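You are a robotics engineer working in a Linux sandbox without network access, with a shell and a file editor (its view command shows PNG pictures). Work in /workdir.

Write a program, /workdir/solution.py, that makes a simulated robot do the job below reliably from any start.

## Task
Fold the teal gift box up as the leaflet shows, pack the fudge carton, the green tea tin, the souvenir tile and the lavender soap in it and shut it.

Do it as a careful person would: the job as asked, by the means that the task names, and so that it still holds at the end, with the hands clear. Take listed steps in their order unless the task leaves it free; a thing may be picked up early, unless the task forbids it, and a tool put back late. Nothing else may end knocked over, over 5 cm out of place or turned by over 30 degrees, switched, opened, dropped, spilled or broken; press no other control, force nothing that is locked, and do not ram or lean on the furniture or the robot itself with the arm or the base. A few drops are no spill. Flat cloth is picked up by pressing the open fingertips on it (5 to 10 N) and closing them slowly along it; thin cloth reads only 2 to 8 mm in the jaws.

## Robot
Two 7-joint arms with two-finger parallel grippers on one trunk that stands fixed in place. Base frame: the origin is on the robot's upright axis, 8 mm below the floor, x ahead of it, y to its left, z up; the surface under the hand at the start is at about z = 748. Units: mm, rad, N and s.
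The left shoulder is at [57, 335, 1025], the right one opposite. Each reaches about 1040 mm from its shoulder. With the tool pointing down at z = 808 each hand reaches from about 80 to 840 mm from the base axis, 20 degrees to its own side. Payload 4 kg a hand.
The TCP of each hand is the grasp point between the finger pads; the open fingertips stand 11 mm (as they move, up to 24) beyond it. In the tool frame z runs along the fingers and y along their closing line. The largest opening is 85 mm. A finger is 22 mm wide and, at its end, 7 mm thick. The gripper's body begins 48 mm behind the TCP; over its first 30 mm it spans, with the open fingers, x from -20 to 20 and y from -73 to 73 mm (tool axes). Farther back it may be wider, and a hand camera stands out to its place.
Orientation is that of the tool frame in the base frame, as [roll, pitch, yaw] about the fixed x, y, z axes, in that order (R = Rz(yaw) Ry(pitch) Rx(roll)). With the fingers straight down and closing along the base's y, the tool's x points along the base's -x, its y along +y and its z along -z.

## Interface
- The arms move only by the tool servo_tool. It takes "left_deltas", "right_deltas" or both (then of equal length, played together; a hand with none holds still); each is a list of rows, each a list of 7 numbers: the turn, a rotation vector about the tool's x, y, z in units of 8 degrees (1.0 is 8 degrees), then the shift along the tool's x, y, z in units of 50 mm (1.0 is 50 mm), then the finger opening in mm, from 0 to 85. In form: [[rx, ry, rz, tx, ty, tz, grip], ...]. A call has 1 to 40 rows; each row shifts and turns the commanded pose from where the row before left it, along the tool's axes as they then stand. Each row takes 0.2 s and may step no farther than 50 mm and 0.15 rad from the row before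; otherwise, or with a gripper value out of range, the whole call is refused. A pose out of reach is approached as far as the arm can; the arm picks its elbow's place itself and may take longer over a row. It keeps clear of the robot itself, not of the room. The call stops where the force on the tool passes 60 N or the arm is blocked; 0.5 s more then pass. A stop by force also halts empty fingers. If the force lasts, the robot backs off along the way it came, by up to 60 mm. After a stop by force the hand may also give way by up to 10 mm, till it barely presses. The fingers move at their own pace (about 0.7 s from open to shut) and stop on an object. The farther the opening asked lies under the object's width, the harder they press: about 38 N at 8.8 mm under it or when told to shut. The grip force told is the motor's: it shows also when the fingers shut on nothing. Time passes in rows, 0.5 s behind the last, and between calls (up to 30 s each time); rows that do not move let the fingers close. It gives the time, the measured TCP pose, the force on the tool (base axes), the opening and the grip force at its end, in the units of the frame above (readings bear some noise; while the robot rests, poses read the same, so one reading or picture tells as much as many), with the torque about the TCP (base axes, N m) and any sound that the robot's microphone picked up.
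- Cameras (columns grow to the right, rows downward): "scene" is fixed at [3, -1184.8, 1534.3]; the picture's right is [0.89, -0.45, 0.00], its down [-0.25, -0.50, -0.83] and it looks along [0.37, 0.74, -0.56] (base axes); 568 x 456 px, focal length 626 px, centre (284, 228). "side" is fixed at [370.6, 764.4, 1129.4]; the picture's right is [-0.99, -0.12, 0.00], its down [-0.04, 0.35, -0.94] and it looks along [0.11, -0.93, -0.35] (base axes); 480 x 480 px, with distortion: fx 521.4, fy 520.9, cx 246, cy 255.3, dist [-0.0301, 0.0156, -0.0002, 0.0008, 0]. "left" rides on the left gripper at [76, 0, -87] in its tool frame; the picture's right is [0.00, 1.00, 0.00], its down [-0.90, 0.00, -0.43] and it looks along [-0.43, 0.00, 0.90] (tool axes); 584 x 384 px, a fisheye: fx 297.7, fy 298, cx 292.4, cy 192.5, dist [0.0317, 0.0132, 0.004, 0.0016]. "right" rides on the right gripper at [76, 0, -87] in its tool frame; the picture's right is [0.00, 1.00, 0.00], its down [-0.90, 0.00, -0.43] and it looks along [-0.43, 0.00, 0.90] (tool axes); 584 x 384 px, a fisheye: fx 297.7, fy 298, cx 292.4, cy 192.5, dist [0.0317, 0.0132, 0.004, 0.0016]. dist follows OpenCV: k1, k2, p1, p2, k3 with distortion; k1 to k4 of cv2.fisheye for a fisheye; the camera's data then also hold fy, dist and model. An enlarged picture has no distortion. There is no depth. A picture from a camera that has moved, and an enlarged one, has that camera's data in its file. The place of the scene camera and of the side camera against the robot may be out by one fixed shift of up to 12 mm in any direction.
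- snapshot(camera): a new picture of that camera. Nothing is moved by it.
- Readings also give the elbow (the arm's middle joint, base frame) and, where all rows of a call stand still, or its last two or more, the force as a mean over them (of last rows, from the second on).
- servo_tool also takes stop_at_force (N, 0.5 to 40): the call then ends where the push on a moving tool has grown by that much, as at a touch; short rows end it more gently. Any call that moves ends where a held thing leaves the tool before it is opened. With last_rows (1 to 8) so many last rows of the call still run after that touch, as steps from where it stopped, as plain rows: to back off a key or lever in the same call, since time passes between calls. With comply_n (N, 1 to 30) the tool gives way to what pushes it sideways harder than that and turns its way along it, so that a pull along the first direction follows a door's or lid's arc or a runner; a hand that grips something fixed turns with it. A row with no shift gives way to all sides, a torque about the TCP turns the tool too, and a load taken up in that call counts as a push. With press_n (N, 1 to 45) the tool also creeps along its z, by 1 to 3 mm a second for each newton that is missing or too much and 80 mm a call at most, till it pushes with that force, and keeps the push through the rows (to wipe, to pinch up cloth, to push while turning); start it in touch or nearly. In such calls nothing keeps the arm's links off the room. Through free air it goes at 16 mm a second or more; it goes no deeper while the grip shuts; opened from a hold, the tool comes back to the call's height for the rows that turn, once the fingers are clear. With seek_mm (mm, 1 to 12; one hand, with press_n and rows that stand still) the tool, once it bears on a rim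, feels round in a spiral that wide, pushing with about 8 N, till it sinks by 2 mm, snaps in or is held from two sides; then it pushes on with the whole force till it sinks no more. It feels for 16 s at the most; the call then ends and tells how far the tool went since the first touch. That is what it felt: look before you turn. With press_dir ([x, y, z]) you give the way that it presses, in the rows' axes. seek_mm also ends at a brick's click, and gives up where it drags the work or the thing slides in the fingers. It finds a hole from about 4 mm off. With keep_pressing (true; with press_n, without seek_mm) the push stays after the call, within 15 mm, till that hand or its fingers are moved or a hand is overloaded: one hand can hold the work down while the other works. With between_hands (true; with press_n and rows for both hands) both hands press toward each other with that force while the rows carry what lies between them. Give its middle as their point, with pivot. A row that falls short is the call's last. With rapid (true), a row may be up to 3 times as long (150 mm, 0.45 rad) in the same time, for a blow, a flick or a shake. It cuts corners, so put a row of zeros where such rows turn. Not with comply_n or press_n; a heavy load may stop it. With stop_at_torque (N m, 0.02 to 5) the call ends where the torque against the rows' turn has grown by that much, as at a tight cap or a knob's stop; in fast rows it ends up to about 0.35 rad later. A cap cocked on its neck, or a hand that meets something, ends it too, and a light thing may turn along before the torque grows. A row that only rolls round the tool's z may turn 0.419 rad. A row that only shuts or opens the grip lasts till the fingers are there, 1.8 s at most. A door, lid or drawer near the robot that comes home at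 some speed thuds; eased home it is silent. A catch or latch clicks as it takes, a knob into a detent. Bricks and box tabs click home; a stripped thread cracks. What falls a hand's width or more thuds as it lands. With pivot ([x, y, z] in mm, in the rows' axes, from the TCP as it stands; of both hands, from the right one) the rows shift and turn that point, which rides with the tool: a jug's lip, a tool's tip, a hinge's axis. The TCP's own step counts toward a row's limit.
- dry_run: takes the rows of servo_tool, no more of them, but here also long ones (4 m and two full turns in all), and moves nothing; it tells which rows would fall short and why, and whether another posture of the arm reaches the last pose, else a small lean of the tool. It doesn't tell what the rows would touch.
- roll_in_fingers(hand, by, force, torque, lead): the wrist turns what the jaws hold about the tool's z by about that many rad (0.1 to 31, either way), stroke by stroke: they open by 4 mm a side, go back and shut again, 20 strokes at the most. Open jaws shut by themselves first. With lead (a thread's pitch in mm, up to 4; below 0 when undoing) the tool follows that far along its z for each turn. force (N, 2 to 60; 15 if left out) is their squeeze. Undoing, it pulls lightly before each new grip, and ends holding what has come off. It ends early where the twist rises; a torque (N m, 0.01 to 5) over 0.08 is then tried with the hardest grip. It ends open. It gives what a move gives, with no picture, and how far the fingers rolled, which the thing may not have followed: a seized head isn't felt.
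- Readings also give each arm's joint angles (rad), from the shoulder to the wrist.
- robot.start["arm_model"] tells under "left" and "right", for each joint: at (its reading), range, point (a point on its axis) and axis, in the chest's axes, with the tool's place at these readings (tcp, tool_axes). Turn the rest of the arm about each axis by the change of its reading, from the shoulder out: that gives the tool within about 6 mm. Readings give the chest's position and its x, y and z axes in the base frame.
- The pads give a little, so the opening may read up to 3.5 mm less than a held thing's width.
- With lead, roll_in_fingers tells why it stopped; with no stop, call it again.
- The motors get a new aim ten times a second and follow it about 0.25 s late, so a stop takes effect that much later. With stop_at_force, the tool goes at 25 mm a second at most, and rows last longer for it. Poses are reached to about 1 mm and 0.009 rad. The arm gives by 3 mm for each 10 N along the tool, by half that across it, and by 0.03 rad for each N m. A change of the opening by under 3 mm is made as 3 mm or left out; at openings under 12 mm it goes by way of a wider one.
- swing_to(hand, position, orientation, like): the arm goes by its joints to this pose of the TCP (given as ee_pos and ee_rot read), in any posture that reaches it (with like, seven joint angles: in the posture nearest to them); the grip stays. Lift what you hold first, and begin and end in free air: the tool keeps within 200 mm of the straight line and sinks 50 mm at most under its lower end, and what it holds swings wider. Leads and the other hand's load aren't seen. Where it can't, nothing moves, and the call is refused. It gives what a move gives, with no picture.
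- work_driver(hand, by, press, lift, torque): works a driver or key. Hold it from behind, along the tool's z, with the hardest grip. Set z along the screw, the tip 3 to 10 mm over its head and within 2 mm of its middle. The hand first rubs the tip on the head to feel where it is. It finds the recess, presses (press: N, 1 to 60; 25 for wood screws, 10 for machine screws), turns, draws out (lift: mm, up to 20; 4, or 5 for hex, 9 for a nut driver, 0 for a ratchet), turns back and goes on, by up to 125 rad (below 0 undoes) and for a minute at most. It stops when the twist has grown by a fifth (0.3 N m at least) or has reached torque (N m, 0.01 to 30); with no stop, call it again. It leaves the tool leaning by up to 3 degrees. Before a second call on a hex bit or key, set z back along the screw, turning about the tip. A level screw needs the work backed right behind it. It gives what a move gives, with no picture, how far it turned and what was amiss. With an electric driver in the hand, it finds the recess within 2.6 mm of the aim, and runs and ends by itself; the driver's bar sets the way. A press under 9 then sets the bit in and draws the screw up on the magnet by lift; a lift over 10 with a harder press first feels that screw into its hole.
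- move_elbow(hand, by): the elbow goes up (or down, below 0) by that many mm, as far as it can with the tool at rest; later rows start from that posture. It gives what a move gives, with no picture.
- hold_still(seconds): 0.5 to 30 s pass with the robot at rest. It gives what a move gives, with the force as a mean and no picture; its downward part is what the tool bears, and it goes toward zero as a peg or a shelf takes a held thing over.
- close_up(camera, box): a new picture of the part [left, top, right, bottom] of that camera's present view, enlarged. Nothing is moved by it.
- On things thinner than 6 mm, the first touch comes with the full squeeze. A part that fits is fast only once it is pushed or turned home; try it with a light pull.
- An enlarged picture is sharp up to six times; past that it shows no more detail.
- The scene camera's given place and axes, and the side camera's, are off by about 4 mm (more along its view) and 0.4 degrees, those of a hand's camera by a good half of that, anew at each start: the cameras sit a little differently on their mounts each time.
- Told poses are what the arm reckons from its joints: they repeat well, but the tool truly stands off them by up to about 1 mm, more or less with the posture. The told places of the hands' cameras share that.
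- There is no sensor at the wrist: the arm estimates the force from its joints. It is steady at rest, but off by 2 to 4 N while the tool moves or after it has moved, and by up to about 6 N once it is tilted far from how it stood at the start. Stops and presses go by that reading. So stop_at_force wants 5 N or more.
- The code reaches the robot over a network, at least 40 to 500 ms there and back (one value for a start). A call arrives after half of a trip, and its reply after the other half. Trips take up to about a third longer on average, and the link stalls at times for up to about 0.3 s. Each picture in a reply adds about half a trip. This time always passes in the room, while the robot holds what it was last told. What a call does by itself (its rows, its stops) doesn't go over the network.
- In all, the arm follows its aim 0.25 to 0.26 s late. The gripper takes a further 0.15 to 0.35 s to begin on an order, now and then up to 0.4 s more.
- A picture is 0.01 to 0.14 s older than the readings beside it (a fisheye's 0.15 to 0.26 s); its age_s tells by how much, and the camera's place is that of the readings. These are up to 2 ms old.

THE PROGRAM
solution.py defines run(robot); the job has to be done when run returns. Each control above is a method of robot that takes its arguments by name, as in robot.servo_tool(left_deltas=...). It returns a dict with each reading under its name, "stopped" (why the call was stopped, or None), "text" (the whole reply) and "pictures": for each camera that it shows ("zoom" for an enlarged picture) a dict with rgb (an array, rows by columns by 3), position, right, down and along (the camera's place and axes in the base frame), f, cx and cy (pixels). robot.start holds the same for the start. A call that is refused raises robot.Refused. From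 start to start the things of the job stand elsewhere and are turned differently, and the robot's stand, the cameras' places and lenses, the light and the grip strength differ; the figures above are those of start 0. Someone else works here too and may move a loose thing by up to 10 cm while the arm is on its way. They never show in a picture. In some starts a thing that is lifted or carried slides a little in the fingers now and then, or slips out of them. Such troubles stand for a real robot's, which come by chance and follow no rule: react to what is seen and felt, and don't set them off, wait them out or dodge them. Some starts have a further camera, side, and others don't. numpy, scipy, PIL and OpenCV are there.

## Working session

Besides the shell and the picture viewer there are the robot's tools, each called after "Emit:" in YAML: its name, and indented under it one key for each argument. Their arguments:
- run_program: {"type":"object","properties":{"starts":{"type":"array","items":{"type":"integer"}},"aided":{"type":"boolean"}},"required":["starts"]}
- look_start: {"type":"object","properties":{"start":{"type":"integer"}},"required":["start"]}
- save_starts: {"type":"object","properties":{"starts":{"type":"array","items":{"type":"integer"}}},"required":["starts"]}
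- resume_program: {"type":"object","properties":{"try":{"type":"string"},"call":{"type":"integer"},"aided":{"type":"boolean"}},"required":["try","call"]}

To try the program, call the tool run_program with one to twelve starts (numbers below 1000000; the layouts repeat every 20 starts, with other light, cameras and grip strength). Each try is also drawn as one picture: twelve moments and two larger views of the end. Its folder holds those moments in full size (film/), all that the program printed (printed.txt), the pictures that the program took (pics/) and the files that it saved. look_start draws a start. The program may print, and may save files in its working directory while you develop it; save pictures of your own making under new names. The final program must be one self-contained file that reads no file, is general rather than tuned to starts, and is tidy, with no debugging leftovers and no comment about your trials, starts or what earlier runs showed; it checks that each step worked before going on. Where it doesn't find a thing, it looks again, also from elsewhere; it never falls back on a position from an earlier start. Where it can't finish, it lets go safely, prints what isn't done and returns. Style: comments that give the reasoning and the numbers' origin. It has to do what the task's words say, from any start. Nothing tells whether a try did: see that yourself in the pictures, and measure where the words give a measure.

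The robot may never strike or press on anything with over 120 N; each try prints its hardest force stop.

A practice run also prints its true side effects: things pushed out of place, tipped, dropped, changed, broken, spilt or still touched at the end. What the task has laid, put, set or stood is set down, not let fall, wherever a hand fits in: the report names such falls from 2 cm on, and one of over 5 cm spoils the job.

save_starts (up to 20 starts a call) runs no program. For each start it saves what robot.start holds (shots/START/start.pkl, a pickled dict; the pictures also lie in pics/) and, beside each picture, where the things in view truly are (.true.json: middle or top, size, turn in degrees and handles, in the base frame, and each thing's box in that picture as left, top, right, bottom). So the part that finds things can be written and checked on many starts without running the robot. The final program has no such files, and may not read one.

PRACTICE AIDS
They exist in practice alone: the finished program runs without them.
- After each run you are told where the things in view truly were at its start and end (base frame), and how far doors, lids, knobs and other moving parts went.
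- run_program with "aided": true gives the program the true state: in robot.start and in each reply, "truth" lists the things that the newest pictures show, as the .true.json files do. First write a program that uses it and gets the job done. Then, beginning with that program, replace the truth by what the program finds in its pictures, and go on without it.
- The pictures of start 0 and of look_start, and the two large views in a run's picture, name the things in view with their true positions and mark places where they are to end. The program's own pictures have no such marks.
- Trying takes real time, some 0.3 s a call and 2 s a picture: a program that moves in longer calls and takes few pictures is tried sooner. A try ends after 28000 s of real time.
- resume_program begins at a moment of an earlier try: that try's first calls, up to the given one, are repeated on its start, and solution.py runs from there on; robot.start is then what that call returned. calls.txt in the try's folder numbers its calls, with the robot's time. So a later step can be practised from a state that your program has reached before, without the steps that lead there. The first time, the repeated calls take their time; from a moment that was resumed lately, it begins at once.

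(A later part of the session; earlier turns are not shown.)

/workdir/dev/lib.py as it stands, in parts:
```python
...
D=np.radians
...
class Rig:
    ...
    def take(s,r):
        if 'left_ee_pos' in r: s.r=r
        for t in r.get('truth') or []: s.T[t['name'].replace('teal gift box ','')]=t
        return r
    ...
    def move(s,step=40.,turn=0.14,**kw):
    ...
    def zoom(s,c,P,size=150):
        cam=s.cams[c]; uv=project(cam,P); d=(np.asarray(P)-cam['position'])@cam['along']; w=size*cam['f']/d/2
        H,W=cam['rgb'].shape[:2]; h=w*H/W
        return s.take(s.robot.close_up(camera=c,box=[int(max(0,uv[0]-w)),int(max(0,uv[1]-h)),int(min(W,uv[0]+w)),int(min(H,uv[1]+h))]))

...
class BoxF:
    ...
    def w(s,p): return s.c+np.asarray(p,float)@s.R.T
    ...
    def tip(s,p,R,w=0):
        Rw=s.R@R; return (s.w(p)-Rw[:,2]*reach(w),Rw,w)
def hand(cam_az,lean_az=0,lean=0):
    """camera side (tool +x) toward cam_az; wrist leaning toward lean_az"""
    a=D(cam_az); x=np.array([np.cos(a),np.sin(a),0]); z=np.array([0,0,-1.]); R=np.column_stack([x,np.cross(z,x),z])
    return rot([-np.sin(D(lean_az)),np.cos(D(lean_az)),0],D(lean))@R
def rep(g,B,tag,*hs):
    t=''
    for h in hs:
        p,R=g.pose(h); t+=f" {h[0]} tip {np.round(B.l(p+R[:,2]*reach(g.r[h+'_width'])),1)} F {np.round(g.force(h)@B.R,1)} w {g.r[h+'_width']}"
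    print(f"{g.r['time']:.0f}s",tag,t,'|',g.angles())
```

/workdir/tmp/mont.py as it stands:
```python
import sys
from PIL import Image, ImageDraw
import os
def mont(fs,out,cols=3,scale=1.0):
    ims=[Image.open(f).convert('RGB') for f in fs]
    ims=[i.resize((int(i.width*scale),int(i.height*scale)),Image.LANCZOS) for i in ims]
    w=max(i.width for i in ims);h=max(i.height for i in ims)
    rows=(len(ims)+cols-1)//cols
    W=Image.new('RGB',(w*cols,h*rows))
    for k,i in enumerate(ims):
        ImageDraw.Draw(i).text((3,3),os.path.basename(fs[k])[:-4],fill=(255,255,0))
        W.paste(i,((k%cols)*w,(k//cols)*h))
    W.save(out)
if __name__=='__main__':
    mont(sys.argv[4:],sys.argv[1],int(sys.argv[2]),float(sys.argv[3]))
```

Emit:
run_program:
  starts: [0]
  aided: true

```text
start 0: the program ran to its end; ended at 165 s after 35 calls; force stops 0; side effects: gr box is still touched; picture: runs/004_start0/film.png
truly, at the start (base frame, mm): teal gift box middle [434.0, -49.0, 750.0], turned -175.0 degrees; fudge carton middle [442.0, 276.0, 758.0], turned -109.0 degrees; teal gift box inside top [434.0, -51.0, 751.0], turned -175.0 degrees; green tea tin middle [688.0, 128.0, 759.0], turned 38.0 degrees; souvenir tile middle [597.0, 207.0, 756.0], turned 145.0 degrees; lavender soap middle [480.0, -574.0, 758.0], turned -66.0 degrees; teal gift box lid middle [452.0, -272.0, 750.0], turned to 0.0 degrees (shut 90.0, open 0.0); teal gift box left lid wing middle [560.0, -267.0, 750.0], turned to 0.0 degrees (shut 90.0, open 0.0); teal gift box back wall middle [443.0, -163.0, 750.0], turned to -0.0 degrees (shut 90.0, open 0.0); teal gift box lid flap middle [460.0, -376.0, 750.0], turned to 0.0 degrees (shut 90.0, open 0.0); teal gift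 box right lid wing middle [344.0, -284.0, 750.0], turned to 0.0 degrees (shut 90.0, open 0.0); teal gift box left back ear middle [561.0, -152.0, 750.0], turned to 0.0 degrees (shut 90.0, open 0.0); teal gift box inner wall middle [419.0, 126.0, 750.0], turned to -0.0 degrees (shut 90.0, open 0.0); teal gift box right back ear middle [324.0, -171.0, 750.0], turned to 0.0 degrees (shut 90.0, open 0.0); teal gift box wall top middle [422.0, 95.0, 750.0], turned to -0.0 degrees (shut 90.0, open 0.0); teal gift box left front ear middle [543.0, 73.0, 750.0], turned to -0.0 degrees (shut 90.0, open 0.0)
truly, at the end (base frame, mm): teal gift box middle [432.0, -49.0, 750.0], turned -176.0 degrees; fudge carton middle [442.0, 276.0, 758.0], turned -109.0 degrees; teal gift box inside top [432.0, -51.0, 751.0], turned -176.0 degrees; green tea tin middle [688.0, 128.0, 759.0], turned 38.0 degrees; souvenir tile middle [597.0, 207.0, 756.0], turned 145.0 degrees; lavender soap middle [480.0, -574.0, 758.0], turned -66.0 degrees; teal gift box front wall middle [423.0, 65.0, 750.0], turned to -0.0 degrees (shut 90.0, open 0.0); teal gift box wall top middle [421.0, 95.0, 750.0], turned to -0.0 degrees (shut 90.0, open 0.0); teal gift box left side middle [551.0, -41.0, 750.0], turned to 0.2 degrees (shut 90.0, open 0.0); teal gift box left back ear middle [559.0, -153.0, 750.0], turned to -0.0 degrees (shut 90.0, open 0.0); teal gift box inner wall middle [419.0, 126.0, 750.0], turned to 0.0 degrees (shut 90.0, open 0.0); teal gift box left front ear middle [542.0, 72.0, 750.0], turned to -0.0 degrees (shut 90.0, open 0.0); teal gift box right front ear middle [305.0, 54.0, 750.0], turned to 0.0 degrees (shut 90.0, open 0.0); teal gift box right side middle [313.0, -58.0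, 750.0], turned to -0.0 degrees (shut 90.0, open 0.0); teal gift box back wall middle [440.0, -163.0, 750.0], turned to -0.0 degrees (shut 90.0, open 0.0); teal gift box left lid wing middle [557.0, -268.0, 750.0], turned to 0.0 degrees (shut 90.0, open 0.0)
truly, parts that move: teal gift box lid turns from 90 (shut) to 0 (open) degrees: 0 at the start, 0 to 0 on the way, 0 at the end; teal gift box left lid wing turns from 90 (shut) to 0 (open) degrees: 0 at the start, 0 to 0 on the way, 0 at the end; teal gift box back wall turns from 90 (shut) to 0 (open) degrees: -0 at the start, -0 to -0 on the way, -0 at the end; teal gift box lid flap turns from 90 (shut) to 0 (open) degrees: 0 at the start, 0 to 0 on the way, 0 at the end; teal gift box right lid wing turns from 90 (shut) to 0 (open) degrees: 0 at the start, 0 to 0 on the way, 0 at the end; teal gift box left back ear turns from 90 (shut) to 0 (open) degrees: 0 at the start, 0 to 0 on the way, -0 at the end; teal gift box inner wall turns from 90 (shut) to 0 (open) degrees: -0 at the start, -0 to -0 on the way, 0 at the end; teal gift box right back ear turns from 90 (shut) to 0 (open) degrees: 0 at the start, 0 to 0 on the way, 0 at the end
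01] F [1.1 0.4 1.2] w 0.0 |  box [433.0, -49.0, 750.0]-175.0 tilt 0
13s   r tip [-1.557e+02  5.530e+01  1.000e-01] F [-0.3 -1.   0.7] w 0.0 |  box [432.0, -49.0, 750.0]-176.0 tilt 0
14s 5  r tip [-154.7   55.2    4.7] F [1.8 0.6 0.7] w 0.0 |  box [432.0, -49.0, 750.0]-176.0 tilt 0
15s 10  r tip [-154.6   55.1    9.6] F [1.  0.2 0.8] w 0.0 |  box [432.0, -49.0, 750.0]-176.0 tilt 0
17s 20  r tip [-152.1   55.1   18.4] F [ 0.6 -0.1  0.4] w 0.0 |  box [432.0, -49.0, 750.0]-176.0 tilt 0
19s 30  r tip [-147.9   55.3   26.6] F [ 1.3 -0.8  1.5] w 0.0 |  box [432.0, -49.0, 750.0]-176.0 tilt 0
20s 40  r tip [-142.9   55.1   31.3] F [2.3 0.9 0.2] w 0.0 |  box [432.0, -49.0, 750.0]-176.0 tilt 0
22s 50  r tip [-136.7   55.    31.2] F [ 1.6 -0.5  1.2] w 0.0 |  box [432.0, -49.0, 750.0]-176.0 tilt 0
22s pic  |  box [432.0, -49.0, 750.0]-176.0 tilt 0
24s -115  r tip [-115.5   55.6   32.2] F [0.8 0.5 1. ] w 0.0 |  box [432.0, -49.0, 750.0]-176.0 tilt 0
26s -104  r tip [-104.1   55.3   32.4] F [ 1.2 -0.1  0.5] w 0.0 |  box [432.0, -49.0, 750.0]-176.0 tilt 0
28s rel  r tip [-164.6   55.2   32.1] F [ 1.9 -0.5  0.8] w 0.0 |  box [432.0, -49.0, 750.0]-176.0 tilt 0
39s wait  |  box [432.0, -49.0, 750.0]-176.0 tilt 0
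50s wait  |  box [432.0, -49.0, 750.0]-176.0 tilt 0
61s wait  |  box [432.0, -49.0, 750.0]-176.0 tilt 0
61s pic  |  box [432.0, -49.0, 750.0]-176.0 tilt 0
65s -94  r tip [-95.1  55.   32.3] F [ 0.  -0.8  1.8] w 0.0 |  box [432.0, -49.0, 750.0]-176.0 tilt 0
68s rel  r tip [-154.7   54.5   31.4] F [1.7 0.2 0.8] w 0.0 |  box [432.0, -49.0, 750.0]-176.0 tilt 0
79s wait  |  box [432.0, -49.0, 750.0]-176.0 tilt 0
83s -84  r tip [-84.8  55.6  32.5] F [0.8 0.5 1. ] w 0.0 |  box [432.0, -49.0, 750.0]-176.0 tilt 0
85s rel  r tip [-155.9   55.    32. ] F [1.5 0.2 1.7] w 0.0 |  box [432.0, -49.0, 750.0]-176.0 tilt 0
96s wait  |  box [432.0, -49.0, 750.0]-176.0 tilt 0
100s -74  r tip [-74.3  55.8  31.9] F [1.2 0.  0.4] w 0.0 |  box [432.0, -49.0, 750.0]-176.0 tilt 0
104s rel  r tip [-155.4   55.    32.1] F [ 2.3 -1.3  0.3] w 0.0 |  box [432.0, -49.0, 750.0]-176.0 tilt 0
114s wait  |  box [432.0, -49.0, 750.0]-176.0 tilt 0
119s -64  r tip [-64.9  55.6  31.8] F [0.4 0.7 0.5] w 0.0 |  box [432.0, -49.0, 750.0]-176.0 tilt 0
122s rel  r tip [-155.4   54.7   31.8] F [ 1.6 -0.2  1.2] w 0.0 |  box [432.0, -49.0, 750.0]-176.0 tilt 0
133s wait  |  box [432.0, -49.0, 750.0]-176.0 tilt 0
164s wait  |  box [432.0, -49.0, 750.0]-176.0 tilt 0
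164s pic  |  box [432.0, -49.0, 750.0]-176.0 tilt 0
```

```bash
cd /workdir; cat > last.sh <<'E'
#!/bin/bash
d=$(ls -d /workdir/runs/* | tail -1); echo $d; cut -c1-${W:-260} $d/printed.txt | head -${1:-200}
z=$(ls $d/pics/*zoom.png 2>/dev/null); [ -n "$z" ] && python3 /workdir/tmp/mont.py /workdir/tmp/m.png ${C:-4} ${S:-0.8} $z
E
chmod +x last.sh; ./last.sh
```

```text
/workdir/runs/004_start0
{'left': array([-0. , -0.2,  0.8]), 'right': array([0.1, 0.2, 0.1])}
{'left': array([-0.1,  0.2, -0.2]), 'right': array([-0.9,  0.8,  0.9])}
6s hold  l tip [-20.2 -65.3   6.9] F [ 2.2 -4.4 15.5] w 0.0 |  box [434.0, -49.0, 750.0]-175.0 tilt 0
STOPPED stopped in row 7 (right hand): the force on the tool changed by as much as was asked; the commanded pose now lies on the row's line, as far along as t
9s touch  r tip [-1.644e+02  5.450e+01  1.000e-01] F [0.8 0.3 2.1] w 0.0 |  box [434.0, -49.0, 750.0]-175.0 tilt 0
10s   r tip [-1.602e+02  5.510e+01 -1.000e-01] F [ 1.7 -0.7  0.8] w 0.0 |  box [434.0, -49.0, 750.0]-175.0 tilt 0
12s   r tip [-1.57e+02  5.54e+01  1.00e-01] F [1.1 0.4 1.2] w 0.0 |  box [433.0, -49.0, 750.0]-175.0 tilt 0
13s   r tip [-1.557e+02  5.530e+01  1.000e-01] F [-0.3 -1.   0.7] w 0.0 |  box [432.0, -49.0, 750.0]-176.0 tilt 0
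14s 5  r tip [-154.7   55.2    4.7] F [1.8 0.6 0.7] w 0.0 |  box [432.0, -49.0, 750.0]-176.0 tilt 0
15s 10  r tip [-154.6   55.1    9.6] F [1.  0.2 0.8] w 0.0 |  box [432.0, -49.0, 750.0]-176.0 tilt 0
17s 20  r tip [-152.1   55.1   18.4] F [ 0.6 -0.1  0.4] w 0.0 |  box [432.0, -49.0, 750.0]-176.0 tilt 0
19s 30  r tip [-147.9   55.3   26.6] F [ 1.3 -0.8  1.5] w 0.0 |  box [432.0, -49.0, 750.0]-176.0 tilt 0
20s 40  r tip [-142.9   55.1   31.3] F [2.3 0.9 0.2] w 0.0 |  box [432.0, -49.0, 750.0]-176.0 tilt 0
22s 50  r tip [-136.7   55.    31.2] F [ 1.6 -0.5  1.2] w 0.0 |  box [432.0, -49.0, 750.0]-176.0 tilt 0
22s pic  |  box [432.0, -49.0, 750.0]-176.0 tilt 0
24s -115  r tip [-115.5   55.6   32.2] F [0.8 0.5 1. ] w 0.0 |  box [432.0, -49.0, 750.0]-176.0 tilt 0
26s -104  r tip [-104.1   55.3   32.4] F [ 1.2 -0.1  0.5] w 0.0 |  box [432.0, -49.0, 750.0]-176.0 tilt 0
28s rel  r tip [-164.6   55.2   32.1] F [ 1.9 -0.5  0.8] w 0.0 |  box [432.0, -49.0, 750.0]-176.0 tilt 0
39s wait  |  box [432.0, -49.0, 750.0]-176.0 tilt 0
50s wait  |  box [432.0, -49.0, 750.0]-176.0 tilt 0
61s wait  |  box [432.0, -49.0, 750.0]-176.0 tilt 0
61s pic  |  box [432.0, -49.0, 750.0]-176.0 tilt 0
65s -94  r tip [-95.1  55.   32.3] F [ 0.  -0.8  1.8] w 0.0 |  box [432.0, -49.0, 750.0]-176.0 tilt 0
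68s rel  r tip [-154.7   54.5   31.4] F [1.7 0.2 0.8] w 0.0 |  box [432.0, -49.0, 750.0]-176.0 tilt 0
79s wait  |  box [432.0, -49.0, 750.0]-176.0 tilt 0
83s -84  r tip [-84.8  55.6  32.5] F [0.8 0.5 1. ] w 0.0 |  box [432.0, -49.0, 750.0]-176.0 tilt 0
85s rel  r tip [-155.9   55.    32. ] F [1.5 0.2 1.7] w 0.0 |  box [432.0, -49.0, 750.0]-176.0 tilt 0
96s wait  |  box [432.0, -49.0, 750.0]-176.0 tilt 0
100s -74  r tip [-74.3  55.8  31.9] F [1.2 0.  0.4] w 0.0 |  box [432.0, -49.0, 750.0]-176.0 tilt 0
104s rel  r tip [-155.4   55.    32.1] F [ 2.3 -1.3  0.3] w 0.0 |  box [432.0, -49.0, 750.0]-176.0 tilt 0
114s wait  |  box [432.0, -49.0, 750.0]-176.0 tilt 0
119s -64  r tip [-64.9  55.6  31.8] F [0.4 0.7 0.5] w 0.0 |  box [432.0, -49.0, 750.0]-176.0 tilt 0
122s rel  r tip [-155.4   54.7   31.8] F [ 1.6 -0.2  1.2] w 0.0 |  box [432.0, -49.0, 750.0]-176.0 tilt 0
133s wait  |  box [432.0, -49.0, 750.0]-176.0 tilt 0
164s wait  |  box [432.0, -49.0, 750.0]-176.0 tilt 0
164s pic  |  box [432.0, -49.0, 750.0]-176.0 tilt 0
```

```bash
cd /workdir; cat >> dev/lib.py <<'E'
np.set_printoptions(suppress=True,precision=1,linewidth=200)
import builtins
if __name__!='lib':
    def print(*a):
        with open('log.txt','a') as f: builtins.print(*a,file=f)
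E
sed -i 's/printed.txt/log.txt/' last.sh
cat > dev/e2.py <<'E'
def run(robot):
    g=Rig(robot)
    B=BoxF([434,-49.4,748],D(-175.4))
    RL=hand(0,0,25); RR=hand(0,90,0)
    g.move(right=B.tip([-170,10,80],RR)); print(g.err)
    g.move(left=B.tip([30,0,60],RL,80)); print(g.err)
    g.move(left=B.tip([30,0,14],RL,80),right=B.tip([-165,10,8],RR)); print(g.err)
    g.move(left=B.tip([30,0,-3],RL,80),step=3); rep(g,B,'hold','left')
    z=0.5
    g.move(right=B.tip([-160,10,z],RR),step=2); rep(g,B,'','right')
    for x in(-157,-154,-151): 
        g.move(right=B.tip([x,10,z],RR),step=2); rep(g,B,'','right','left')
    for a in (5,10,20,35,50):
        g.move(right=B.tip([-91.5-11-49*np.cos(D(a)),10,z+52.5*np.sin(D(min(a,35)))],RR),step=3); rep(g,B,a,'right')
    g.zoom('side',B.w([-80,0,30]),260); rep(g,B,'pic')
    if g.T['left side']['now']<10: return
    for x in(-115,-104):
        g.move(right=B.tip([x,10,32],RR),step=5); rep(g,B,x,'right')
    g.move(right=B.tip([-165,10,32],RR),step=8); rep(g,B,'rel','right')
    for i in range(2):
        g.take(robot.hold_still(seconds=10)); rep(g,B,'wait')
    g.zoom('side',B.w([-80,0,30]),260); rep(g,B,'pic')
    for x in(-94,-84,-74,-64):
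        g.move(right=B.tip([x,10,32],RR),step=5); rep(g,B,x,'right')
        g.move(right=B.tip([-155,10,32],RR),step=8); rep(g,B,'rel')
        g.take(robot.hold_still(seconds=10)); rep(g,B,'wait')
    g.take(robot.hold_still(seconds=30)); rep(g,B,'wait')
    g.zoom('side',B.w([-80,0,30]),260); rep(g,B,'pic')
E
cat dev/lib.py dev/e2.py > solution.py
```

```text
(no output)
```

Emit:
run_program:
  starts: [0]
  aided: true

```text
start 0: the program ran to its end; ended at 23 s after 14 calls; force stops 0; side effects: gr box is still touched; picture: runs/005_start0/film.png
truly, at the start (base frame, mm): teal gift box middle [434.0, -49.0, 750.0], turned -175.0 degrees; fudge carton middle [442.0, 276.0, 758.0], turned -109.0 degrees; teal gift box inside top [434.0, -51.0, 751.0], turned -175.0 degrees; green tea tin middle [688.0, 128.0, 759.0], turned 38.0 degrees; souvenir tile middle [597.0, 207.0, 756.0], turned 145.0 degrees; lavender soap middle [480.0, -574.0, 758.0], turned -66.0 degrees; teal gift box lid middle [452.0, -272.0, 750.0], turned to 0.0 degrees (shut 90.0, open 0.0); teal gift box left lid wing middle [560.0, -267.0, 750.0], turned to 0.0 degrees (shut 90.0, open 0.0); teal gift box back wall middle [443.0, -163.0, 750.0], turned to -0.0 degrees (shut 90.0, open 0.0); teal gift box lid flap middle [460.0, -376.0, 750.0], turned to 0.0 degrees (shut 90.0, open 0.0); teal gift box right lid wing middle [344.0, -284.0, 750.0], turned to 0.0 degrees (shut 90.0, open 0.0); teal gift box left back ear middle [561.0, -152.0, 750.0], turned to 0.0 degrees (shut 90.0, open 0.0); teal gift box inner wall middle [419.0, 126.0, 750.0], turned to -0.0 degrees (shut 90.0, open 0.0); teal gift box right back ear middle [324.0, -171.0, 750.0],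 turned to 0.0 degrees (shut 90.0, open 0.0); teal gift box wall top middle [422.0, 95.0, 750.0], turned to -0.0 degrees (shut 90.0, open 0.0); teal gift box left front ear middle [543.0, 73.0, 750.0], turned to -0.0 degrees (shut 90.0, open 0.0)
truly, at the end (base frame, mm): teal gift box middle [433.0, -50.0, 750.0], turned -176.0 degrees; fudge carton middle [442.0, 276.0, 758.0], turned -109.0 degrees; teal gift box inside top [433.0, -52.0, 751.0], turned -176.0 degrees; green tea tin middle [688.0, 128.0, 759.0], turned 38.0 degrees; souvenir tile middle [597.0, 207.0, 756.0], turned 145.0 degrees; lavender soap middle [480.0, -574.0, 758.0], turned -66.0 degrees; teal gift box left side middle [552.0, -41.0, 750.0], turned to 0.9 degrees (shut 90.0, open 0.0); teal gift box right side middle [314.0, -59.0, 750.0], turned to 0.0 degrees (shut 90.0, open 0.0); teal gift box left back ear middle [560.0, -153.0, 750.0], turned to 0.0 degrees (shut 90.0, open 0.0); teal gift box back wall middle [442.0, -164.0, 750.0], turned to 0.0 degrees (shut 90.0, open 0.0); teal gift box front wall middle [424.0, 64.0, 750.0], turned to 0.0 degrees (shut 90.0, open 0.0); teal gift box left front ear middle [543.0, 71.0, 750.0], turned to 0.0 degrees (shut 90.0, open 0.0); teal gift box right back ear middle [323.0, -171.0, 750.0], turned to 0.0 degrees (shut 90.0, open 0.0); teal gift box right front ear middle [306.0, 53.0, 750.0], turned to 0.0 degrees (shut 90.0, open 0.0); teal gift box wall top middle [422.0, 95.0, 750.0], turned to -0.0 degrees (shut 90.0, open 0.0); teal gift box inner wall middle [420.0, 125.0, 750.0], turned to -0.0 degrees (shut 90.0, open 0.0)
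truly, parts that move: teal gift box lid turns from 90 (shut) to 0 (open) degrees: 0 at the start, 0 to 0 on the way, 0 at the end; teal gift box left lid wing turns from 90 (shut) to 0 (open) degrees: 0 at the start, 0 to 0 on the way, 0 at the end; teal gift box back wall turns from 90 (shut) to 0 (open) degrees: -0 at the start, -0 to -0 on the way, 0 at the end; teal gift box lid flap turns from 90 (shut) to 0 (open) degrees: 0 at the start, 0 to 0 on the way, 0 at the end; teal gift box right lid wing turns from 90 (shut) to 0 (open) degrees: 0 at the start, 0 to 0 on the way, 0 at the end; teal gift box left back ear turns from 90 (shut) to 0 (open) degrees: 0 at the start, 0 to 0 on the way, 0 at the end; teal gift box inner wall turns from 90 (shut) to 0 (open) degrees: -0 at the start, -0 to -0 on the way, -0 at the end; teal gift box right back ear turns from 90 (shut) to 0 (open) degrees: 0 at the start, 0 to 0 on the way, 0 at the end
```

```bash
cd /workdir; ./last.sh
```

```text
/workdir/runs/005_start0
{'right': array([0.2, 0.3, 0.3])}
{'left': array([ 0.4,  0.6, -0.5])}
{'left': array([-0.1, -0.1, -0.1]), 'right': array([0.4, 0.2, 0.5])}
9s hold  l tip [29.4  0.3  7.4] F [ 4.  -4.7 19.3] w 82.9 |  box [434.0, -49.0, 750.0]-175.0 tilt 0
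11s   r tip [-159.9    9.6    1.3] F [2.1 1.  0.8] w 0.0 |  box [434.0, -49.0, 750.0]-175.0 tilt 0
12s   r tip [-157.6   10.1    1.6] F [1.4 0.8 0.8] w 0.0 l tip [29.3  0.4  7.3] F [ 3.9 -4.5 19.4] w 82.9 |  box [434.0, -49.0, 750.0]-175.0 tilt 0
13s   r tip [-157.    10.1    1.8] F [-3.   0.3  0.7] w 0.0 l tip [29.3  0.5  7.3] F [ 4.1 -4.4 19.5] w 82.9 | left side=0 box [434.0, -49.0, 750.0]-175.0 tilt 0
14s   r tip [-156.6   10.8    2.2] F [-7.8  1.4  0.3] w 0.0 l tip [29.8  0.7  7.4] F [ 4.5 -4.4 19.7] w 83.2 | left side=1 box [433.0, -50.0, 750.0]-176.0 tilt 0
16s 5  r tip [-155.9   11.2    5.9] F [-6.8  0.3 -1.1] w 0.0 | left side=5 box [433.0, -50.0, 750.0]-176.0 tilt 0
17s 10  r tip [-151.3    9.7   11.2] F [ 0.6 -0.5  0.7] w 0.0 | left side=1 box [433.0, -50.0, 750.0]-176.0 tilt 0
19s 20  r tip [-148.9    9.5   19.2] F [ 1.8 -0.1  0.5] w 0.0 | left side=1 box [433.0, -50.0, 750.0]-176.0 tilt 0
21s 35  r tip [-142.5   10.3   31.2] F [ 1.5 -0.5 -0.9] w 0.0 | left side=1 box [433.0, -50.0, 750.0]-176.0 tilt 0
22s 50  r tip [-133.4   10.4   30.8] F [1.2 0.4 0.4] w 0.0 | left side=1 box [433.0, -50.0, 750.0]-176.0 tilt 0
22s pic  | left side=1 box [433.0, -50.0, 750.0]-176.0 tilt 0
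```

```bash
cd /workdir; sed -i 's/    z=0.5/    z=-1.8/; s/for a in (5,10,20,35,50)/for a in (10,20,35,50)/' dev/e2.py; cat dev/lib.py dev/e2.py > solution.py
```

```text
(no output)
```

Emit:
run_program:
  starts: [0]
  aided: true

```text
start 0: the program ran to its end; ended at 22 s after 13 calls; force stops 0; side effects: gr box is still touched; picture: runs/006_start0/film.png
truly, at the start (base frame, mm): teal gift box middle [434.0, -49.0, 750.0], turned -175.0 degrees; fudge carton middle [442.0, 276.0, 758.0], turned -109.0 degrees; teal gift box inside top [434.0, -51.0, 751.0], turned -175.0 degrees; green tea tin middle [688.0, 128.0, 759.0], turned 38.0 degrees; souvenir tile middle [597.0, 207.0, 756.0], turned 145.0 degrees; lavender soap middle [480.0, -574.0, 758.0], turned -66.0 degrees; teal gift box lid middle [452.0, -272.0, 750.0], turned to 0.0 degrees (shut 90.0, open 0.0); teal gift box left lid wing middle [560.0, -267.0, 750.0], turned to 0.0 degrees (shut 90.0, open 0.0); teal gift box back wall middle [443.0, -163.0, 750.0], turned to -0.0 degrees (shut 90.0, open 0.0); teal gift box lid flap middle [460.0, -376.0, 750.0], turned to 0.0 degrees (shut 90.0, open 0.0); teal gift box right lid wing middle [344.0, -284.0, 750.0], turned to 0.0 degrees (shut 90.0, open 0.0); teal gift box left back ear middle [561.0, -152.0, 750.0], turned to 0.0 degrees (shut 90.0, open 0.0); teal gift box inner wall middle [419.0, 126.0, 750.0], turned to -0.0 degrees (shut 90.0, open 0.0); teal gift box right back ear middle [324.0, -171.0, 750.0], turned to 0.0 degrees (shut 90.0, open 0.0); teal gift box wall top middle [422.0, 95.0, 750.0], turned to -0.0 degrees (shut 90.0, open 0.0); teal gift box left front ear middle [543.0, 73.0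, 750.0], turned to -0.0 degrees (shut 90.0, open 0.0)
truly, at the end (base frame, mm): teal gift box middle [432.0, -50.0, 750.0], turned -176.0 degrees; fudge carton middle [442.0, 276.0, 758.0], turned -109.0 degrees; teal gift box inside top [432.0, -52.0, 751.0], turned -176.0 degrees; green tea tin middle [688.0, 128.0, 759.0], turned 38.0 degrees; souvenir tile middle [597.0, 207.0, 756.0], turned 145.0 degrees; lavender soap middle [480.0, -574.0, 758.0], turned -66.0 degrees; teal gift box left side middle [551.0, -42.0, 750.0], turned to 0.0 degrees (shut 90.0, open 0.0); teal gift box right side middle [314.0, -59.0, 750.0], turned to 0.0 degrees (shut 90.0, open 0.0); teal gift box left back ear middle [559.0, -154.0, 750.0], turned to 0.0 degrees (shut 90.0, open 0.0); teal gift box back wall middle [441.0, -164.0, 750.0], turned to 0.0 degrees (shut 90.0, open 0.0); teal gift box front wall middle [424.0, 63.0, 750.0], turned to 0.0 degrees (shut 90.0, open 0.0); teal gift box left front ear middle [543.0, 71.0, 750.0], turned to 0.0 degrees (shut 90.0, open 0.0); teal gift box right back ear middle [322.0, -172.0, 750.0], turned to 0.0 degrees (shut 90.0, open 0.0); teal gift box right front ear middle [305.0, 53.0, 750.0], turned to 0.0 degrees (shut 90.0, open 0.0); teal gift box wall top middle [422.0, 94.0, 750.0], turned to -0.0 degrees (shut 90.0, open 0.0); teal gift box inner wall middle [419.0, 125.0, 750.0], turned to -0.0 degrees (shut 90.0, open 0.0)
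truly, parts that move: teal gift box lid turns from 90 (shut) to 0 (open) degrees: 0 at the start, 0 to 0 on the way, 0 at the end; teal gift box left lid wing turns from 90 (shut) to 0 (open) degrees: 0 at the start, 0 to 0 on the way, 0 at the end; teal gift box back wall turns from 90 (shut) to 0 (open) degrees: -0 at the start, -0 to -0 on the way, 0 at the end; teal gift box lid flap turns from 90 (shut) to 0 (open) degrees: 0 at the start, 0 to 0 on the way, 0 at the end; teal gift box right lid wing turns from 90 (shut) to 0 (open) degrees: 0 at the start, 0 to 0 on the way, 0 at the end; teal gift box left back ear turns from 90 (shut) to 0 (open) degrees: 0 at the start, 0 to 0 on the way, 0 at the end; teal gift box inner wall turns from 90 (shut) to 0 (open) degrees: -0 at the start, -0 to -0 on the way, -0 at the end; teal gift box right back ear turns from 90 (shut) to 0 (open) degrees: 0 at the start, 0 to 0 on the way, 0 at the end
```

```bash
cd /workdir; ./last.sh
```

```text
/workdir/runs/006_start0
{'right': array([0.2, 0.3, 0.3])}
{'left': array([ 0.4,  0.6, -0.5])}
{'left': array([-0.1, -0.1, -0.1]), 'right': array([0.4, 0.2, 0.5])}
9s hold  l tip [29.4  0.3  7.4] F [ 4.  -4.7 19.3] w 82.9 |  box [434.0, -49.0, 750.0]-175.0 tilt 0
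11s   r tip [-160.8   10.1    0.1] F [1.8 0.5 1.7] w 0.0 |  box [434.0, -49.0, 750.0]-175.0 tilt 0
12s   r tip [-157.6    9.6   -0. ] F [1.2 0.2 3.2] w 0.0 l tip [29.3  0.4  7.3] F [ 3.9 -4.4 19.5] w 82.9 |  box [434.0, -49.0, 750.0]-175.0 tilt 0
13s   r tip [-157.2    9.8   -0. ] F [-2.7 -0.2  2.3] w 0.0 l tip [29.3  0.5  7.3] F [ 4.  -4.5 19.6] w 82.9 |  box [434.0, -49.0, 750.0]-175.0 tilt 0
15s   r tip [-156.3   10.8    0.2] F [-7.6  0.3  1.2] w 0.0 l tip [29.9  1.2  7.5] F [ 4.5 -3.6 19.2] w 82.9 |  box [433.0, -50.0, 750.0]-176.0 tilt 0
16s 10  r tip [-154.9   11.8    7.4] F [-7.8  0.3 -0.9] w 0.0 | left side=8 box [432.0, -50.0, 750.0]-176.0 tilt 0
18s 20  r tip [-147.7    9.5   16.9] F [ 2.4  0.4 -0.2] w 0.0 |  box [432.0, -50.0, 750.0]-176.0 tilt 0
20s 35  r tip [-142.4    9.4   29.8] F [1.2 0.4 0.5] w 0.0 |  box [432.0, -50.0, 750.0]-176.0 tilt 0
21s 50  r tip [-133.7    9.6   29.1] F [1.  0.4 1.4] w 0.0 |  box [432.0, -50.0, 750.0]-176.0 tilt 0
21s pic  |  box [432.0, -50.0, 750.0]-176.0 tilt 0
```

```bash
cd /workdir; cat >> dev/lib.py <<'E'
def pt(B,p,R,w=0,off=(0,0,0)):
    """pose that puts tool point off (from the tip's middle) at box point p"""
    return B.tip(np.asarray(p,float)-R@np.asarray(off,float),R,w)
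E
cat > dev/e2.py <<'E'
def run(robot):
    g=Rig(robot)
    B=BoxF([434,-49.4,748],D(-175.4))
    RL=hand(0,0,25)
    RR=hand(90,180,5); w=70
    print(RR)
    sg=np.sign(RR[0,1])
    off=(0,-sg*w/2,0)
    g.move(right=pt(B,[-155,10,80],RR,w,off)); print(g.err)
    g.move(left=B.tip([45,0,60],RL,80)); print(g.err)
    g.move(left=B.tip([45,0,14],RL,80),right=pt(B,[-155,10,8],RR,w,off)); print(g.err)
    g.move(left=B.tip([45,0,-3],RL,80),step=3); rep(g,B,'hold','left')
    z=-1.2
    for x in(-152,-146,-143,-140): 
        g.move(right=pt(B,[x,10,z],RR,w,off),step=2); rep(g,B,'','right')
    g.zoom('side',B.w([-130,10,10]),100)
    for a in (5,10,15,20,30,40):
        g.move(right=pt(B,[-91.5-49*np.cos(D(a)),10,z+52.5*np.sin(D(min(a,30)))],RR,w,off),step=3); rep(g,B,a,'right')
        if a in(10,20,40): g.zoom('side',B.w([-130,10,10]),100)
    if g.T['left side']['now']<10: return
    for x in(-115,-104):
        g.move(right=pt(B,[x,10,32],RR,w,off),step=5); rep(g,B,x,'right')
        g.move(right=pt(B,[-150,10,32],RR,w,off),step=8); rep(g,B,'rel')
    for x in(-93,-84,-74,):
        g.move(right=pt(B,[x,10,32],RR,w,off),step=5); rep(g,B,x,'right')
        g.move(right=pt(B,[-150,10,32],RR,w,off),step=8); rep(g,B,'rel')
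        g.take(robot.hold_still(seconds=5)); rep(g,B,'wait')
    g.take(robot.hold_still(seconds=30)); rep(g,B,'wait')
    g.zoom('side',B.w([-80,0,30]),260); rep(g,B,'pic')
E
cat dev/lib.py dev/e2.py > solution.py
```

```text
(no output)
```

Emit:
run_program:
  starts: [0]
  aided: true

```text
start 0: the program ran to its end; ended at 27 s after 18 calls; force stops 0; side effects: gr box is still touched; picture: runs/007_start0/film.png
truly, at the start (base frame, mm): teal gift box middle [434.0, -49.0, 750.0], turned -175.0 degrees; fudge carton middle [442.0, 276.0, 758.0], turned -109.0 degrees; teal gift box inside top [434.0, -51.0, 751.0], turned -175.0 degrees; green tea tin middle [688.0, 128.0, 759.0], turned 38.0 degrees; souvenir tile middle [597.0, 207.0, 756.0], turned 145.0 degrees; lavender soap middle [480.0, -574.0, 758.0], turned -66.0 degrees; teal gift box lid middle [452.0, -272.0, 750.0], turned to 0.0 degrees (shut 90.0, open 0.0); teal gift box left lid wing middle [560.0, -267.0, 750.0], turned to 0.0 degrees (shut 90.0, open 0.0); teal gift box back wall middle [443.0, -163.0, 750.0], turned to -0.0 degrees (shut 90.0, open 0.0); teal gift box lid flap middle [460.0, -376.0, 750.0], turned to 0.0 degrees (shut 90.0, open 0.0); teal gift box right lid wing middle [344.0, -284.0, 750.0], turned to 0.0 degrees (shut 90.0, open 0.0); teal gift box left back ear middle [561.0, -152.0, 750.0], turned to 0.0 degrees (shut 90.0, open 0.0); teal gift box inner wall middle [419.0, 126.0, 750.0], turned to -0.0 degrees (shut 90.0, open 0.0); teal gift box right back ear middle [324.0, -171.0, 750.0], turned to 0.0 degrees (shut 90.0, open 0.0); teal gift box wall top middle [422.0, 95.0, 750.0], turned to -0.0 degrees (shut 90.0, open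 0.0); teal gift box left front ear middle [543.0, 73.0, 750.0], turned to -0.0 degrees (shut 90.0, open 0.0)
truly, at the end (base frame, mm): teal gift box middle [434.0, -50.0, 750.0], turned -175.0 degrees; fudge carton middle [442.0, 276.0, 758.0], turned -109.0 degrees; teal gift box inside top [434.0, -51.0, 751.0], turned -175.0 degrees; green tea tin middle [688.0, 128.0, 759.0], turned 38.0 degrees; souvenir tile middle [597.0, 207.0, 756.0], turned 145.0 degrees; lavender soap middle [480.0, -574.0, 758.0], turned -66.0 degrees; teal gift box right side middle [315.0, -59.0, 750.0], turned to 0.0 degrees (shut 90.0, open 0.0); teal gift box left side middle [552.0, -40.0, 750.0], turned to 0.0 degrees (shut 90.0, open 0.0); teal gift box left back ear middle [561.0, -152.0, 750.0], turned to 0.0 degrees (shut 90.0, open 0.0); teal gift box back wall middle [443.0, -163.0, 750.0], turned to 0.0 degrees (shut 90.0, open 0.0); teal gift box front wall middle [424.0, 64.0, 750.0], turned to 0.0 degrees (shut 90.0, open 0.0); teal gift box right back ear middle [324.0, -171.0, 750.0], turned to 0.0 degrees (shut 90.0, open 0.0); teal gift box right front ear middle [306.0, 53.0, 750.0], turned to 0.0 degrees (shut 90.0, open 0.0); teal gift box wall top middle [422.0, 95.0, 750.0], turned to -0.0 degrees (shut 90.0, open 0.0); teal gift box inner wall middle [419.0, 125.0, 750.0], turned to -0.0 degrees (shut 90.0, open 0.0); teal gift box left front ear middle [543.0, 72.0, 750.0], turned to -0.0 degrees (shut 90.0, open 0.0)
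truly, parts that move: teal gift box lid turns from 90 (shut) to 0 (open) degrees: 0 at the start, 0 to 0 on the way, 0 at the end; teal gift box left lid wing turns from 90 (shut) to 0 (open) degrees: 0 at the start, 0 to 0 on the way, -0 at the end; teal gift box back wall turns from 90 (shut) to 0 (open) degrees: -0 at the start, -0 to -0 on the way, 0 at the end; teal gift box lid flap turns from 90 (shut) to 0 (open) degrees: 0 at the start, 0 to 0 on the way, 0 at the end; teal gift box right lid wing turns from 90 (shut) to 0 (open) degrees: 0 at the start, 0 to 0 on the way, 0 at the end; teal gift box left back ear turns from 90 (shut) to 0 (open) degrees: 0 at the start, 0 to 0 on the way, 0 at the end; teal gift box inner wall turns from 90 (shut) to 0 (open) degrees: -0 at the start, -0 to -0 on the way, -0 at the end; teal gift box right back ear turns from 90 (shut) to 0 (open) degrees: 0 at the start, 0 to 0 on the way, 0 at the end
```

```bash
cd /workdir; ./last.sh
```

```text
/workdir/runs/007_start0
[[ 0.   1.   0.1]
 [ 1.  -0.  -0. ]
 [-0.   0.1 -1. ]]
{'right': array([-20.3, -53.9,  41.2])}
{'left': array([1.3, 0.4, 0.6])}
{'left': array([0.5, 0.6, 0.8]), 'right': array([-19.3, -55.7,  41.1])}
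10s hold  l tip [44.   0.3  7.5] F [ 4.2 -2.5 16.3] w 82.4 |  box [434.0, -49.0, 750.0]-175.0 tilt 0
12s   r tip [-94.5  62.8  43.4] F [ 1.9 -0.2  1.5] w 70.5 |  box [434.0, -49.0, 750.0]-175.0 tilt 0
14s   r tip [-88.8  60.8  43.5] F [ 0.9  0.1 -0.1] w 70.5 |  box [434.0, -49.0, 750.0]-175.0 tilt 0
15s   r tip [-86.4  59.4  43.6] F [0.9 0.1 0.4] w 70.5 |  box [434.0, -49.0, 750.0]-175.0 tilt 0
16s   r tip [-83.7  57.6  42.9] F [ 0.6 -0.   1.4] w 70.5 |  box [434.0, -49.0, 750.0]-175.0 tilt 0
18s 5  r tip [-84.   58.1  48.1] F [1.7 0.6 0.9] w 70.5 |  box [434.0, -49.0, 750.0]-175.0 tilt 0
20s 10  r tip [-83.1  57.7  51.9] F [ 1.4 -0.1  0.4] w 70.5 |  box [434.0, -49.0, 750.0]-175.0 tilt 0
21s 15  r tip [-81.8  57.2  57.5] F [0.4 0.2 1.4] w 70.5 |  box [434.0, -49.0, 750.0]-175.0 tilt 0
23s 20  r tip [-80.5  56.8  61. ] F [ 1.1 -0.5  1.2] w 70.5 |  box [434.0, -49.0, 750.0]-175.0 tilt 0
25s 30  r tip [-77.4  55.4  69.7] F [ 1.8 -0.4  0.3] w 70.5 |  box [434.0, -50.0, 750.0]-175.0 tilt 0
26s 40  r tip [-73.   52.7  69.5] F [ 1.  -1.   0.7] w 70.5 |  box [434.0, -50.0, 750.0]-175.0 tilt 0
```

```bash
cd /workdir; sed -i 's/RR=hand(90,180,5)/RR=hand(-90,180,5)/' dev/e2.py; cat dev/lib.py dev/e2.py > solution.py
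```

```text
(no output)
```

Emit:
run_program:
  starts: [0]
  aided: true

```text
start 0: the program ran to its end; ended at 26 s after 18 calls; force stops 0; side effects: gr box is still touched; picture: runs/008_start0/film.png
truly, at the start (base frame, mm): teal gift box middle [434.0, -49.0, 750.0], turned -175.0 degrees; fudge carton middle [442.0, 276.0, 758.0], turned -109.0 degrees; teal gift box inside top [434.0, -51.0, 751.0], turned -175.0 degrees; green tea tin middle [688.0, 128.0, 759.0], turned 38.0 degrees; souvenir tile middle [597.0, 207.0, 756.0], turned 145.0 degrees; lavender soap middle [480.0, -574.0, 758.0], turned -66.0 degrees; teal gift box lid middle [452.0, -272.0, 750.0], turned to 0.0 degrees (shut 90.0, open 0.0); teal gift box left lid wing middle [560.0, -267.0, 750.0], turned to 0.0 degrees (shut 90.0, open 0.0); teal gift box back wall middle [443.0, -163.0, 750.0], turned to -0.0 degrees (shut 90.0, open 0.0); teal gift box lid flap middle [460.0, -376.0, 750.0], turned to 0.0 degrees (shut 90.0, open 0.0); teal gift box right lid wing middle [344.0, -284.0, 750.0], turned to 0.0 degrees (shut 90.0, open 0.0); teal gift box left back ear middle [561.0, -152.0, 750.0], turned to 0.0 degrees (shut 90.0, open 0.0); teal gift box inner wall middle [419.0, 126.0, 750.0], turned to -0.0 degrees (shut 90.0, open 0.0); teal gift box right back ear middle [324.0, -171.0, 750.0], turned to 0.0 degrees (shut 90.0, open 0.0); teal gift box wall top middle [422.0, 95.0, 750.0], turned to -0.0 degrees (shut 90.0, open 0.0); teal gift box left front ear middle [543.0, 73.0, 750.0], turned to -0.0 degrees (shut 90.0, open 0.0)
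truly, at the end (base frame, mm): teal gift box middle [433.0, -50.0, 750.0], turned -176.0 degrees; fudge carton middle [442.0, 276.0, 758.0], turned -109.0 degrees; teal gift box inside top [433.0, -52.0, 751.0], turned -176.0 degrees; green tea tin middle [688.0, 128.0, 759.0], turned 38.0 degrees; souvenir tile middle [597.0, 207.0, 756.0], turned 145.0 degrees; lavender soap middle [480.0, -574.0, 758.0], turned -66.0 degrees; teal gift box left side middle [552.0, -41.0, 750.0], turned to 0.0 degrees (shut 90.0, open 0.0); teal gift box right side middle [314.0, -59.0, 750.0], turned to 0.0 degrees (shut 90.0, open 0.0); teal gift box left back ear middle [560.0, -153.0, 750.0], turned to 0.0 degrees (shut 90.0, open 0.0); teal gift box back wall middle [441.0, -164.0, 750.0], turned to 0.0 degrees (shut 90.0, open 0.0); teal gift box front wall middle [424.0, 64.0, 750.0], turned to 0.0 degrees (shut 90.0, open 0.0); teal gift box left front ear middle [543.0, 71.0, 750.0], turned to 0.0 degrees (shut 90.0, open 0.0); teal gift box right back ear middle [323.0, -171.0, 750.0], turned to 0.0 degrees (shut 90.0, open 0.0); teal gift box right front ear middle [305.0, 53.0, 750.0], turned to 0.0 degrees (shut 90.0, open 0.0); teal gift box wall top middle [422.0, 95.0, 750.0], turned to -0.0 degrees (shut 90.0, open 0.0); teal gift box inner wall middle [419.0, 125.0, 750.0], turned to -0.0 degrees (shut 90.0, open 0.0)
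truly, parts that move: teal gift box lid turns from 90 (shut) to 0 (open) degrees: 0 at the start, 0 to 0 on the way, 0 at the end; teal gift box left lid wing turns from 90 (shut) to 0 (open) degrees: 0 at the start, 0 to 0 on the way, 0 at the end; teal gift box back wall turns from 90 (shut) to 0 (open) degrees: -0 at the start, -0 to -0 on the way, 0 at the end; teal gift box lid flap turns from 90 (shut) to 0 (open) degrees: 0 at the start, 0 to 0 on the way, 0 at the end; teal gift box right lid wing turns from 90 (shut) to 0 (open) degrees: 0 at the start, 0 to 0 on the way, 0 at the end; teal gift box left back ear turns from 90 (shut) to 0 (open) degrees: 0 at the start, 0 to 0 on the way, 0 at the end; teal gift box inner wall turns from 90 (shut) to 0 (open) degrees: -0 at the start, -0 to -0 on the way, -0 at the end; teal gift box right back ear turns from 90 (shut) to 0 (open) degrees: 0 at the start, 0 to 0 on the way, 0 at the end
```

```bash
cd /workdir; ./last.sh
```

```text
/workdir/runs/008_start0
[[ 0.  -1.   0.1]
 [-1.  -0.  -0. ]
 [ 0.  -0.1 -1. ]]
{'right': array([-0.1, -0.1, -0.1])}
{'left': array([ 0.2,  0.5, -0.3])}
{'left': array([-0.3, -0.1,  0.1]), 'right': array([-0.3, -0.1, -0.3])}
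10s hold  l tip [44.5  0.7  7.6] F [ 2.8 -3.1 18.4] w 82.9 |  box [434.0, -49.0, 750.0]-175.0 tilt 0
12s   r tip [-117.9    9.8    3.8] F [0.7 1.5 4.6] w 70.5 |  box [434.0, -49.0, 750.0]-175.0 tilt 0
13s   r tip [-112.9    9.4    3.7] F [-0.2  0.5  3.3] w 70.8 |  box [434.0, -49.0, 750.0]-175.0 tilt 0
14s   r tip [-110.4    9.6    3.6] F [-2.   0.5  0.2] w 70.8 |  box [434.0, -49.0, 750.0]-175.0 tilt 0
16s   r tip [-109.5   10.2    3.8] F [-6.5 -0.7 -0.1] w 71.3 |  box [433.0, -50.0, 750.0]-175.0 tilt 0
18s 5  r tip [-109.3   10.5    7.5] F [-4.5  0.2 -0.2] w 71.3 | left side=4 box [433.0, -50.0, 750.0]-176.0 tilt 0
19s 10  r tip [-108.7   10.8   11.2] F [-5.6 -0.3 -0.9] w 71.3 | left side=8 box [433.0, -50.0, 750.0]-176.0 tilt 0
21s 15  r tip [-107.7   10.9   15.2] F [-5.9 -0.3 -3.5] w 71.3 | left side=12 box [433.0, -50.0, 750.0]-176.0 tilt 0
22s 20  r tip [-102.4    9.6   20.5] F [ 1.1 -0.2  1.4] w 70.5 |  box [433.0, -50.0, 750.0]-176.0 tilt 0
24s 30  r tip [-98.6  10.   28.7] F [1.  0.2 1. ] w 70.5 |  box [433.0, -50.0, 750.0]-176.0 tilt 0
26s 40  r tip [-93.9   9.9  28.5] F [1.2 0.4 0.5] w 70.5 |  box [433.0, -50.0, 750.0]-176.0 tilt 0
```

View /workdir/tmp/m.png

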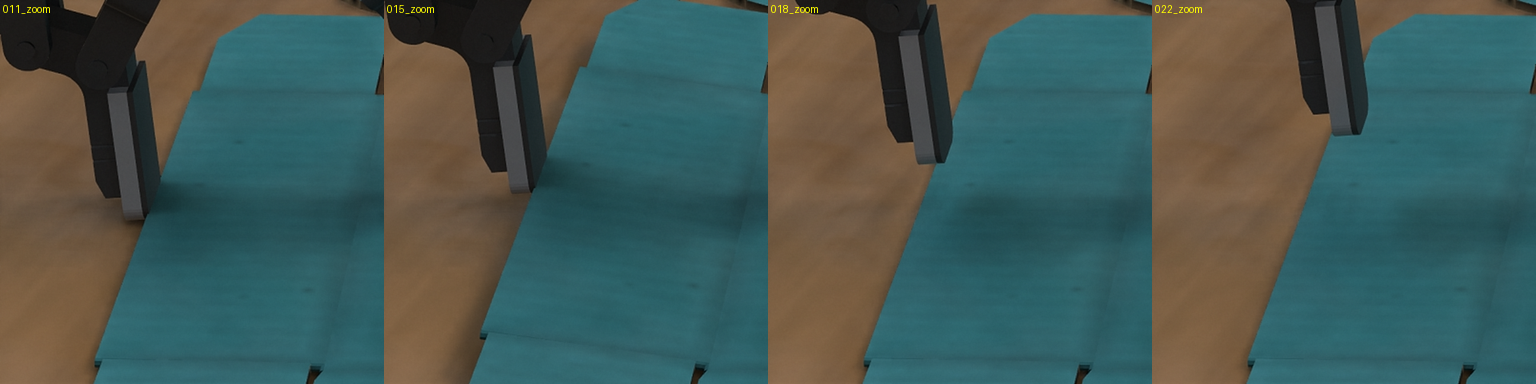

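```bash
cd /workdir; sed -i 's/RR=hand(-90,180,5)/RR=hand(-90,180,4)/; s/\[45,0,-3\]/[45,0,-12]/; s/for x in(-152,-146,-143,-140)/for x in(-150,-140,-133)/; s/-91.5-49\*/-91.5-42*/; s/z+52.5\*np.sin(D(min(a,30)))/z+50*np.sin(D(min(a,40)))/; s/for a in (5,10,15,20,30,40)/for a in (5,10,15,20,25,30,40)/' dev/e2.py; cat dev/lib.py dev/e2.py > solution.py
```

```text
(no output)
```

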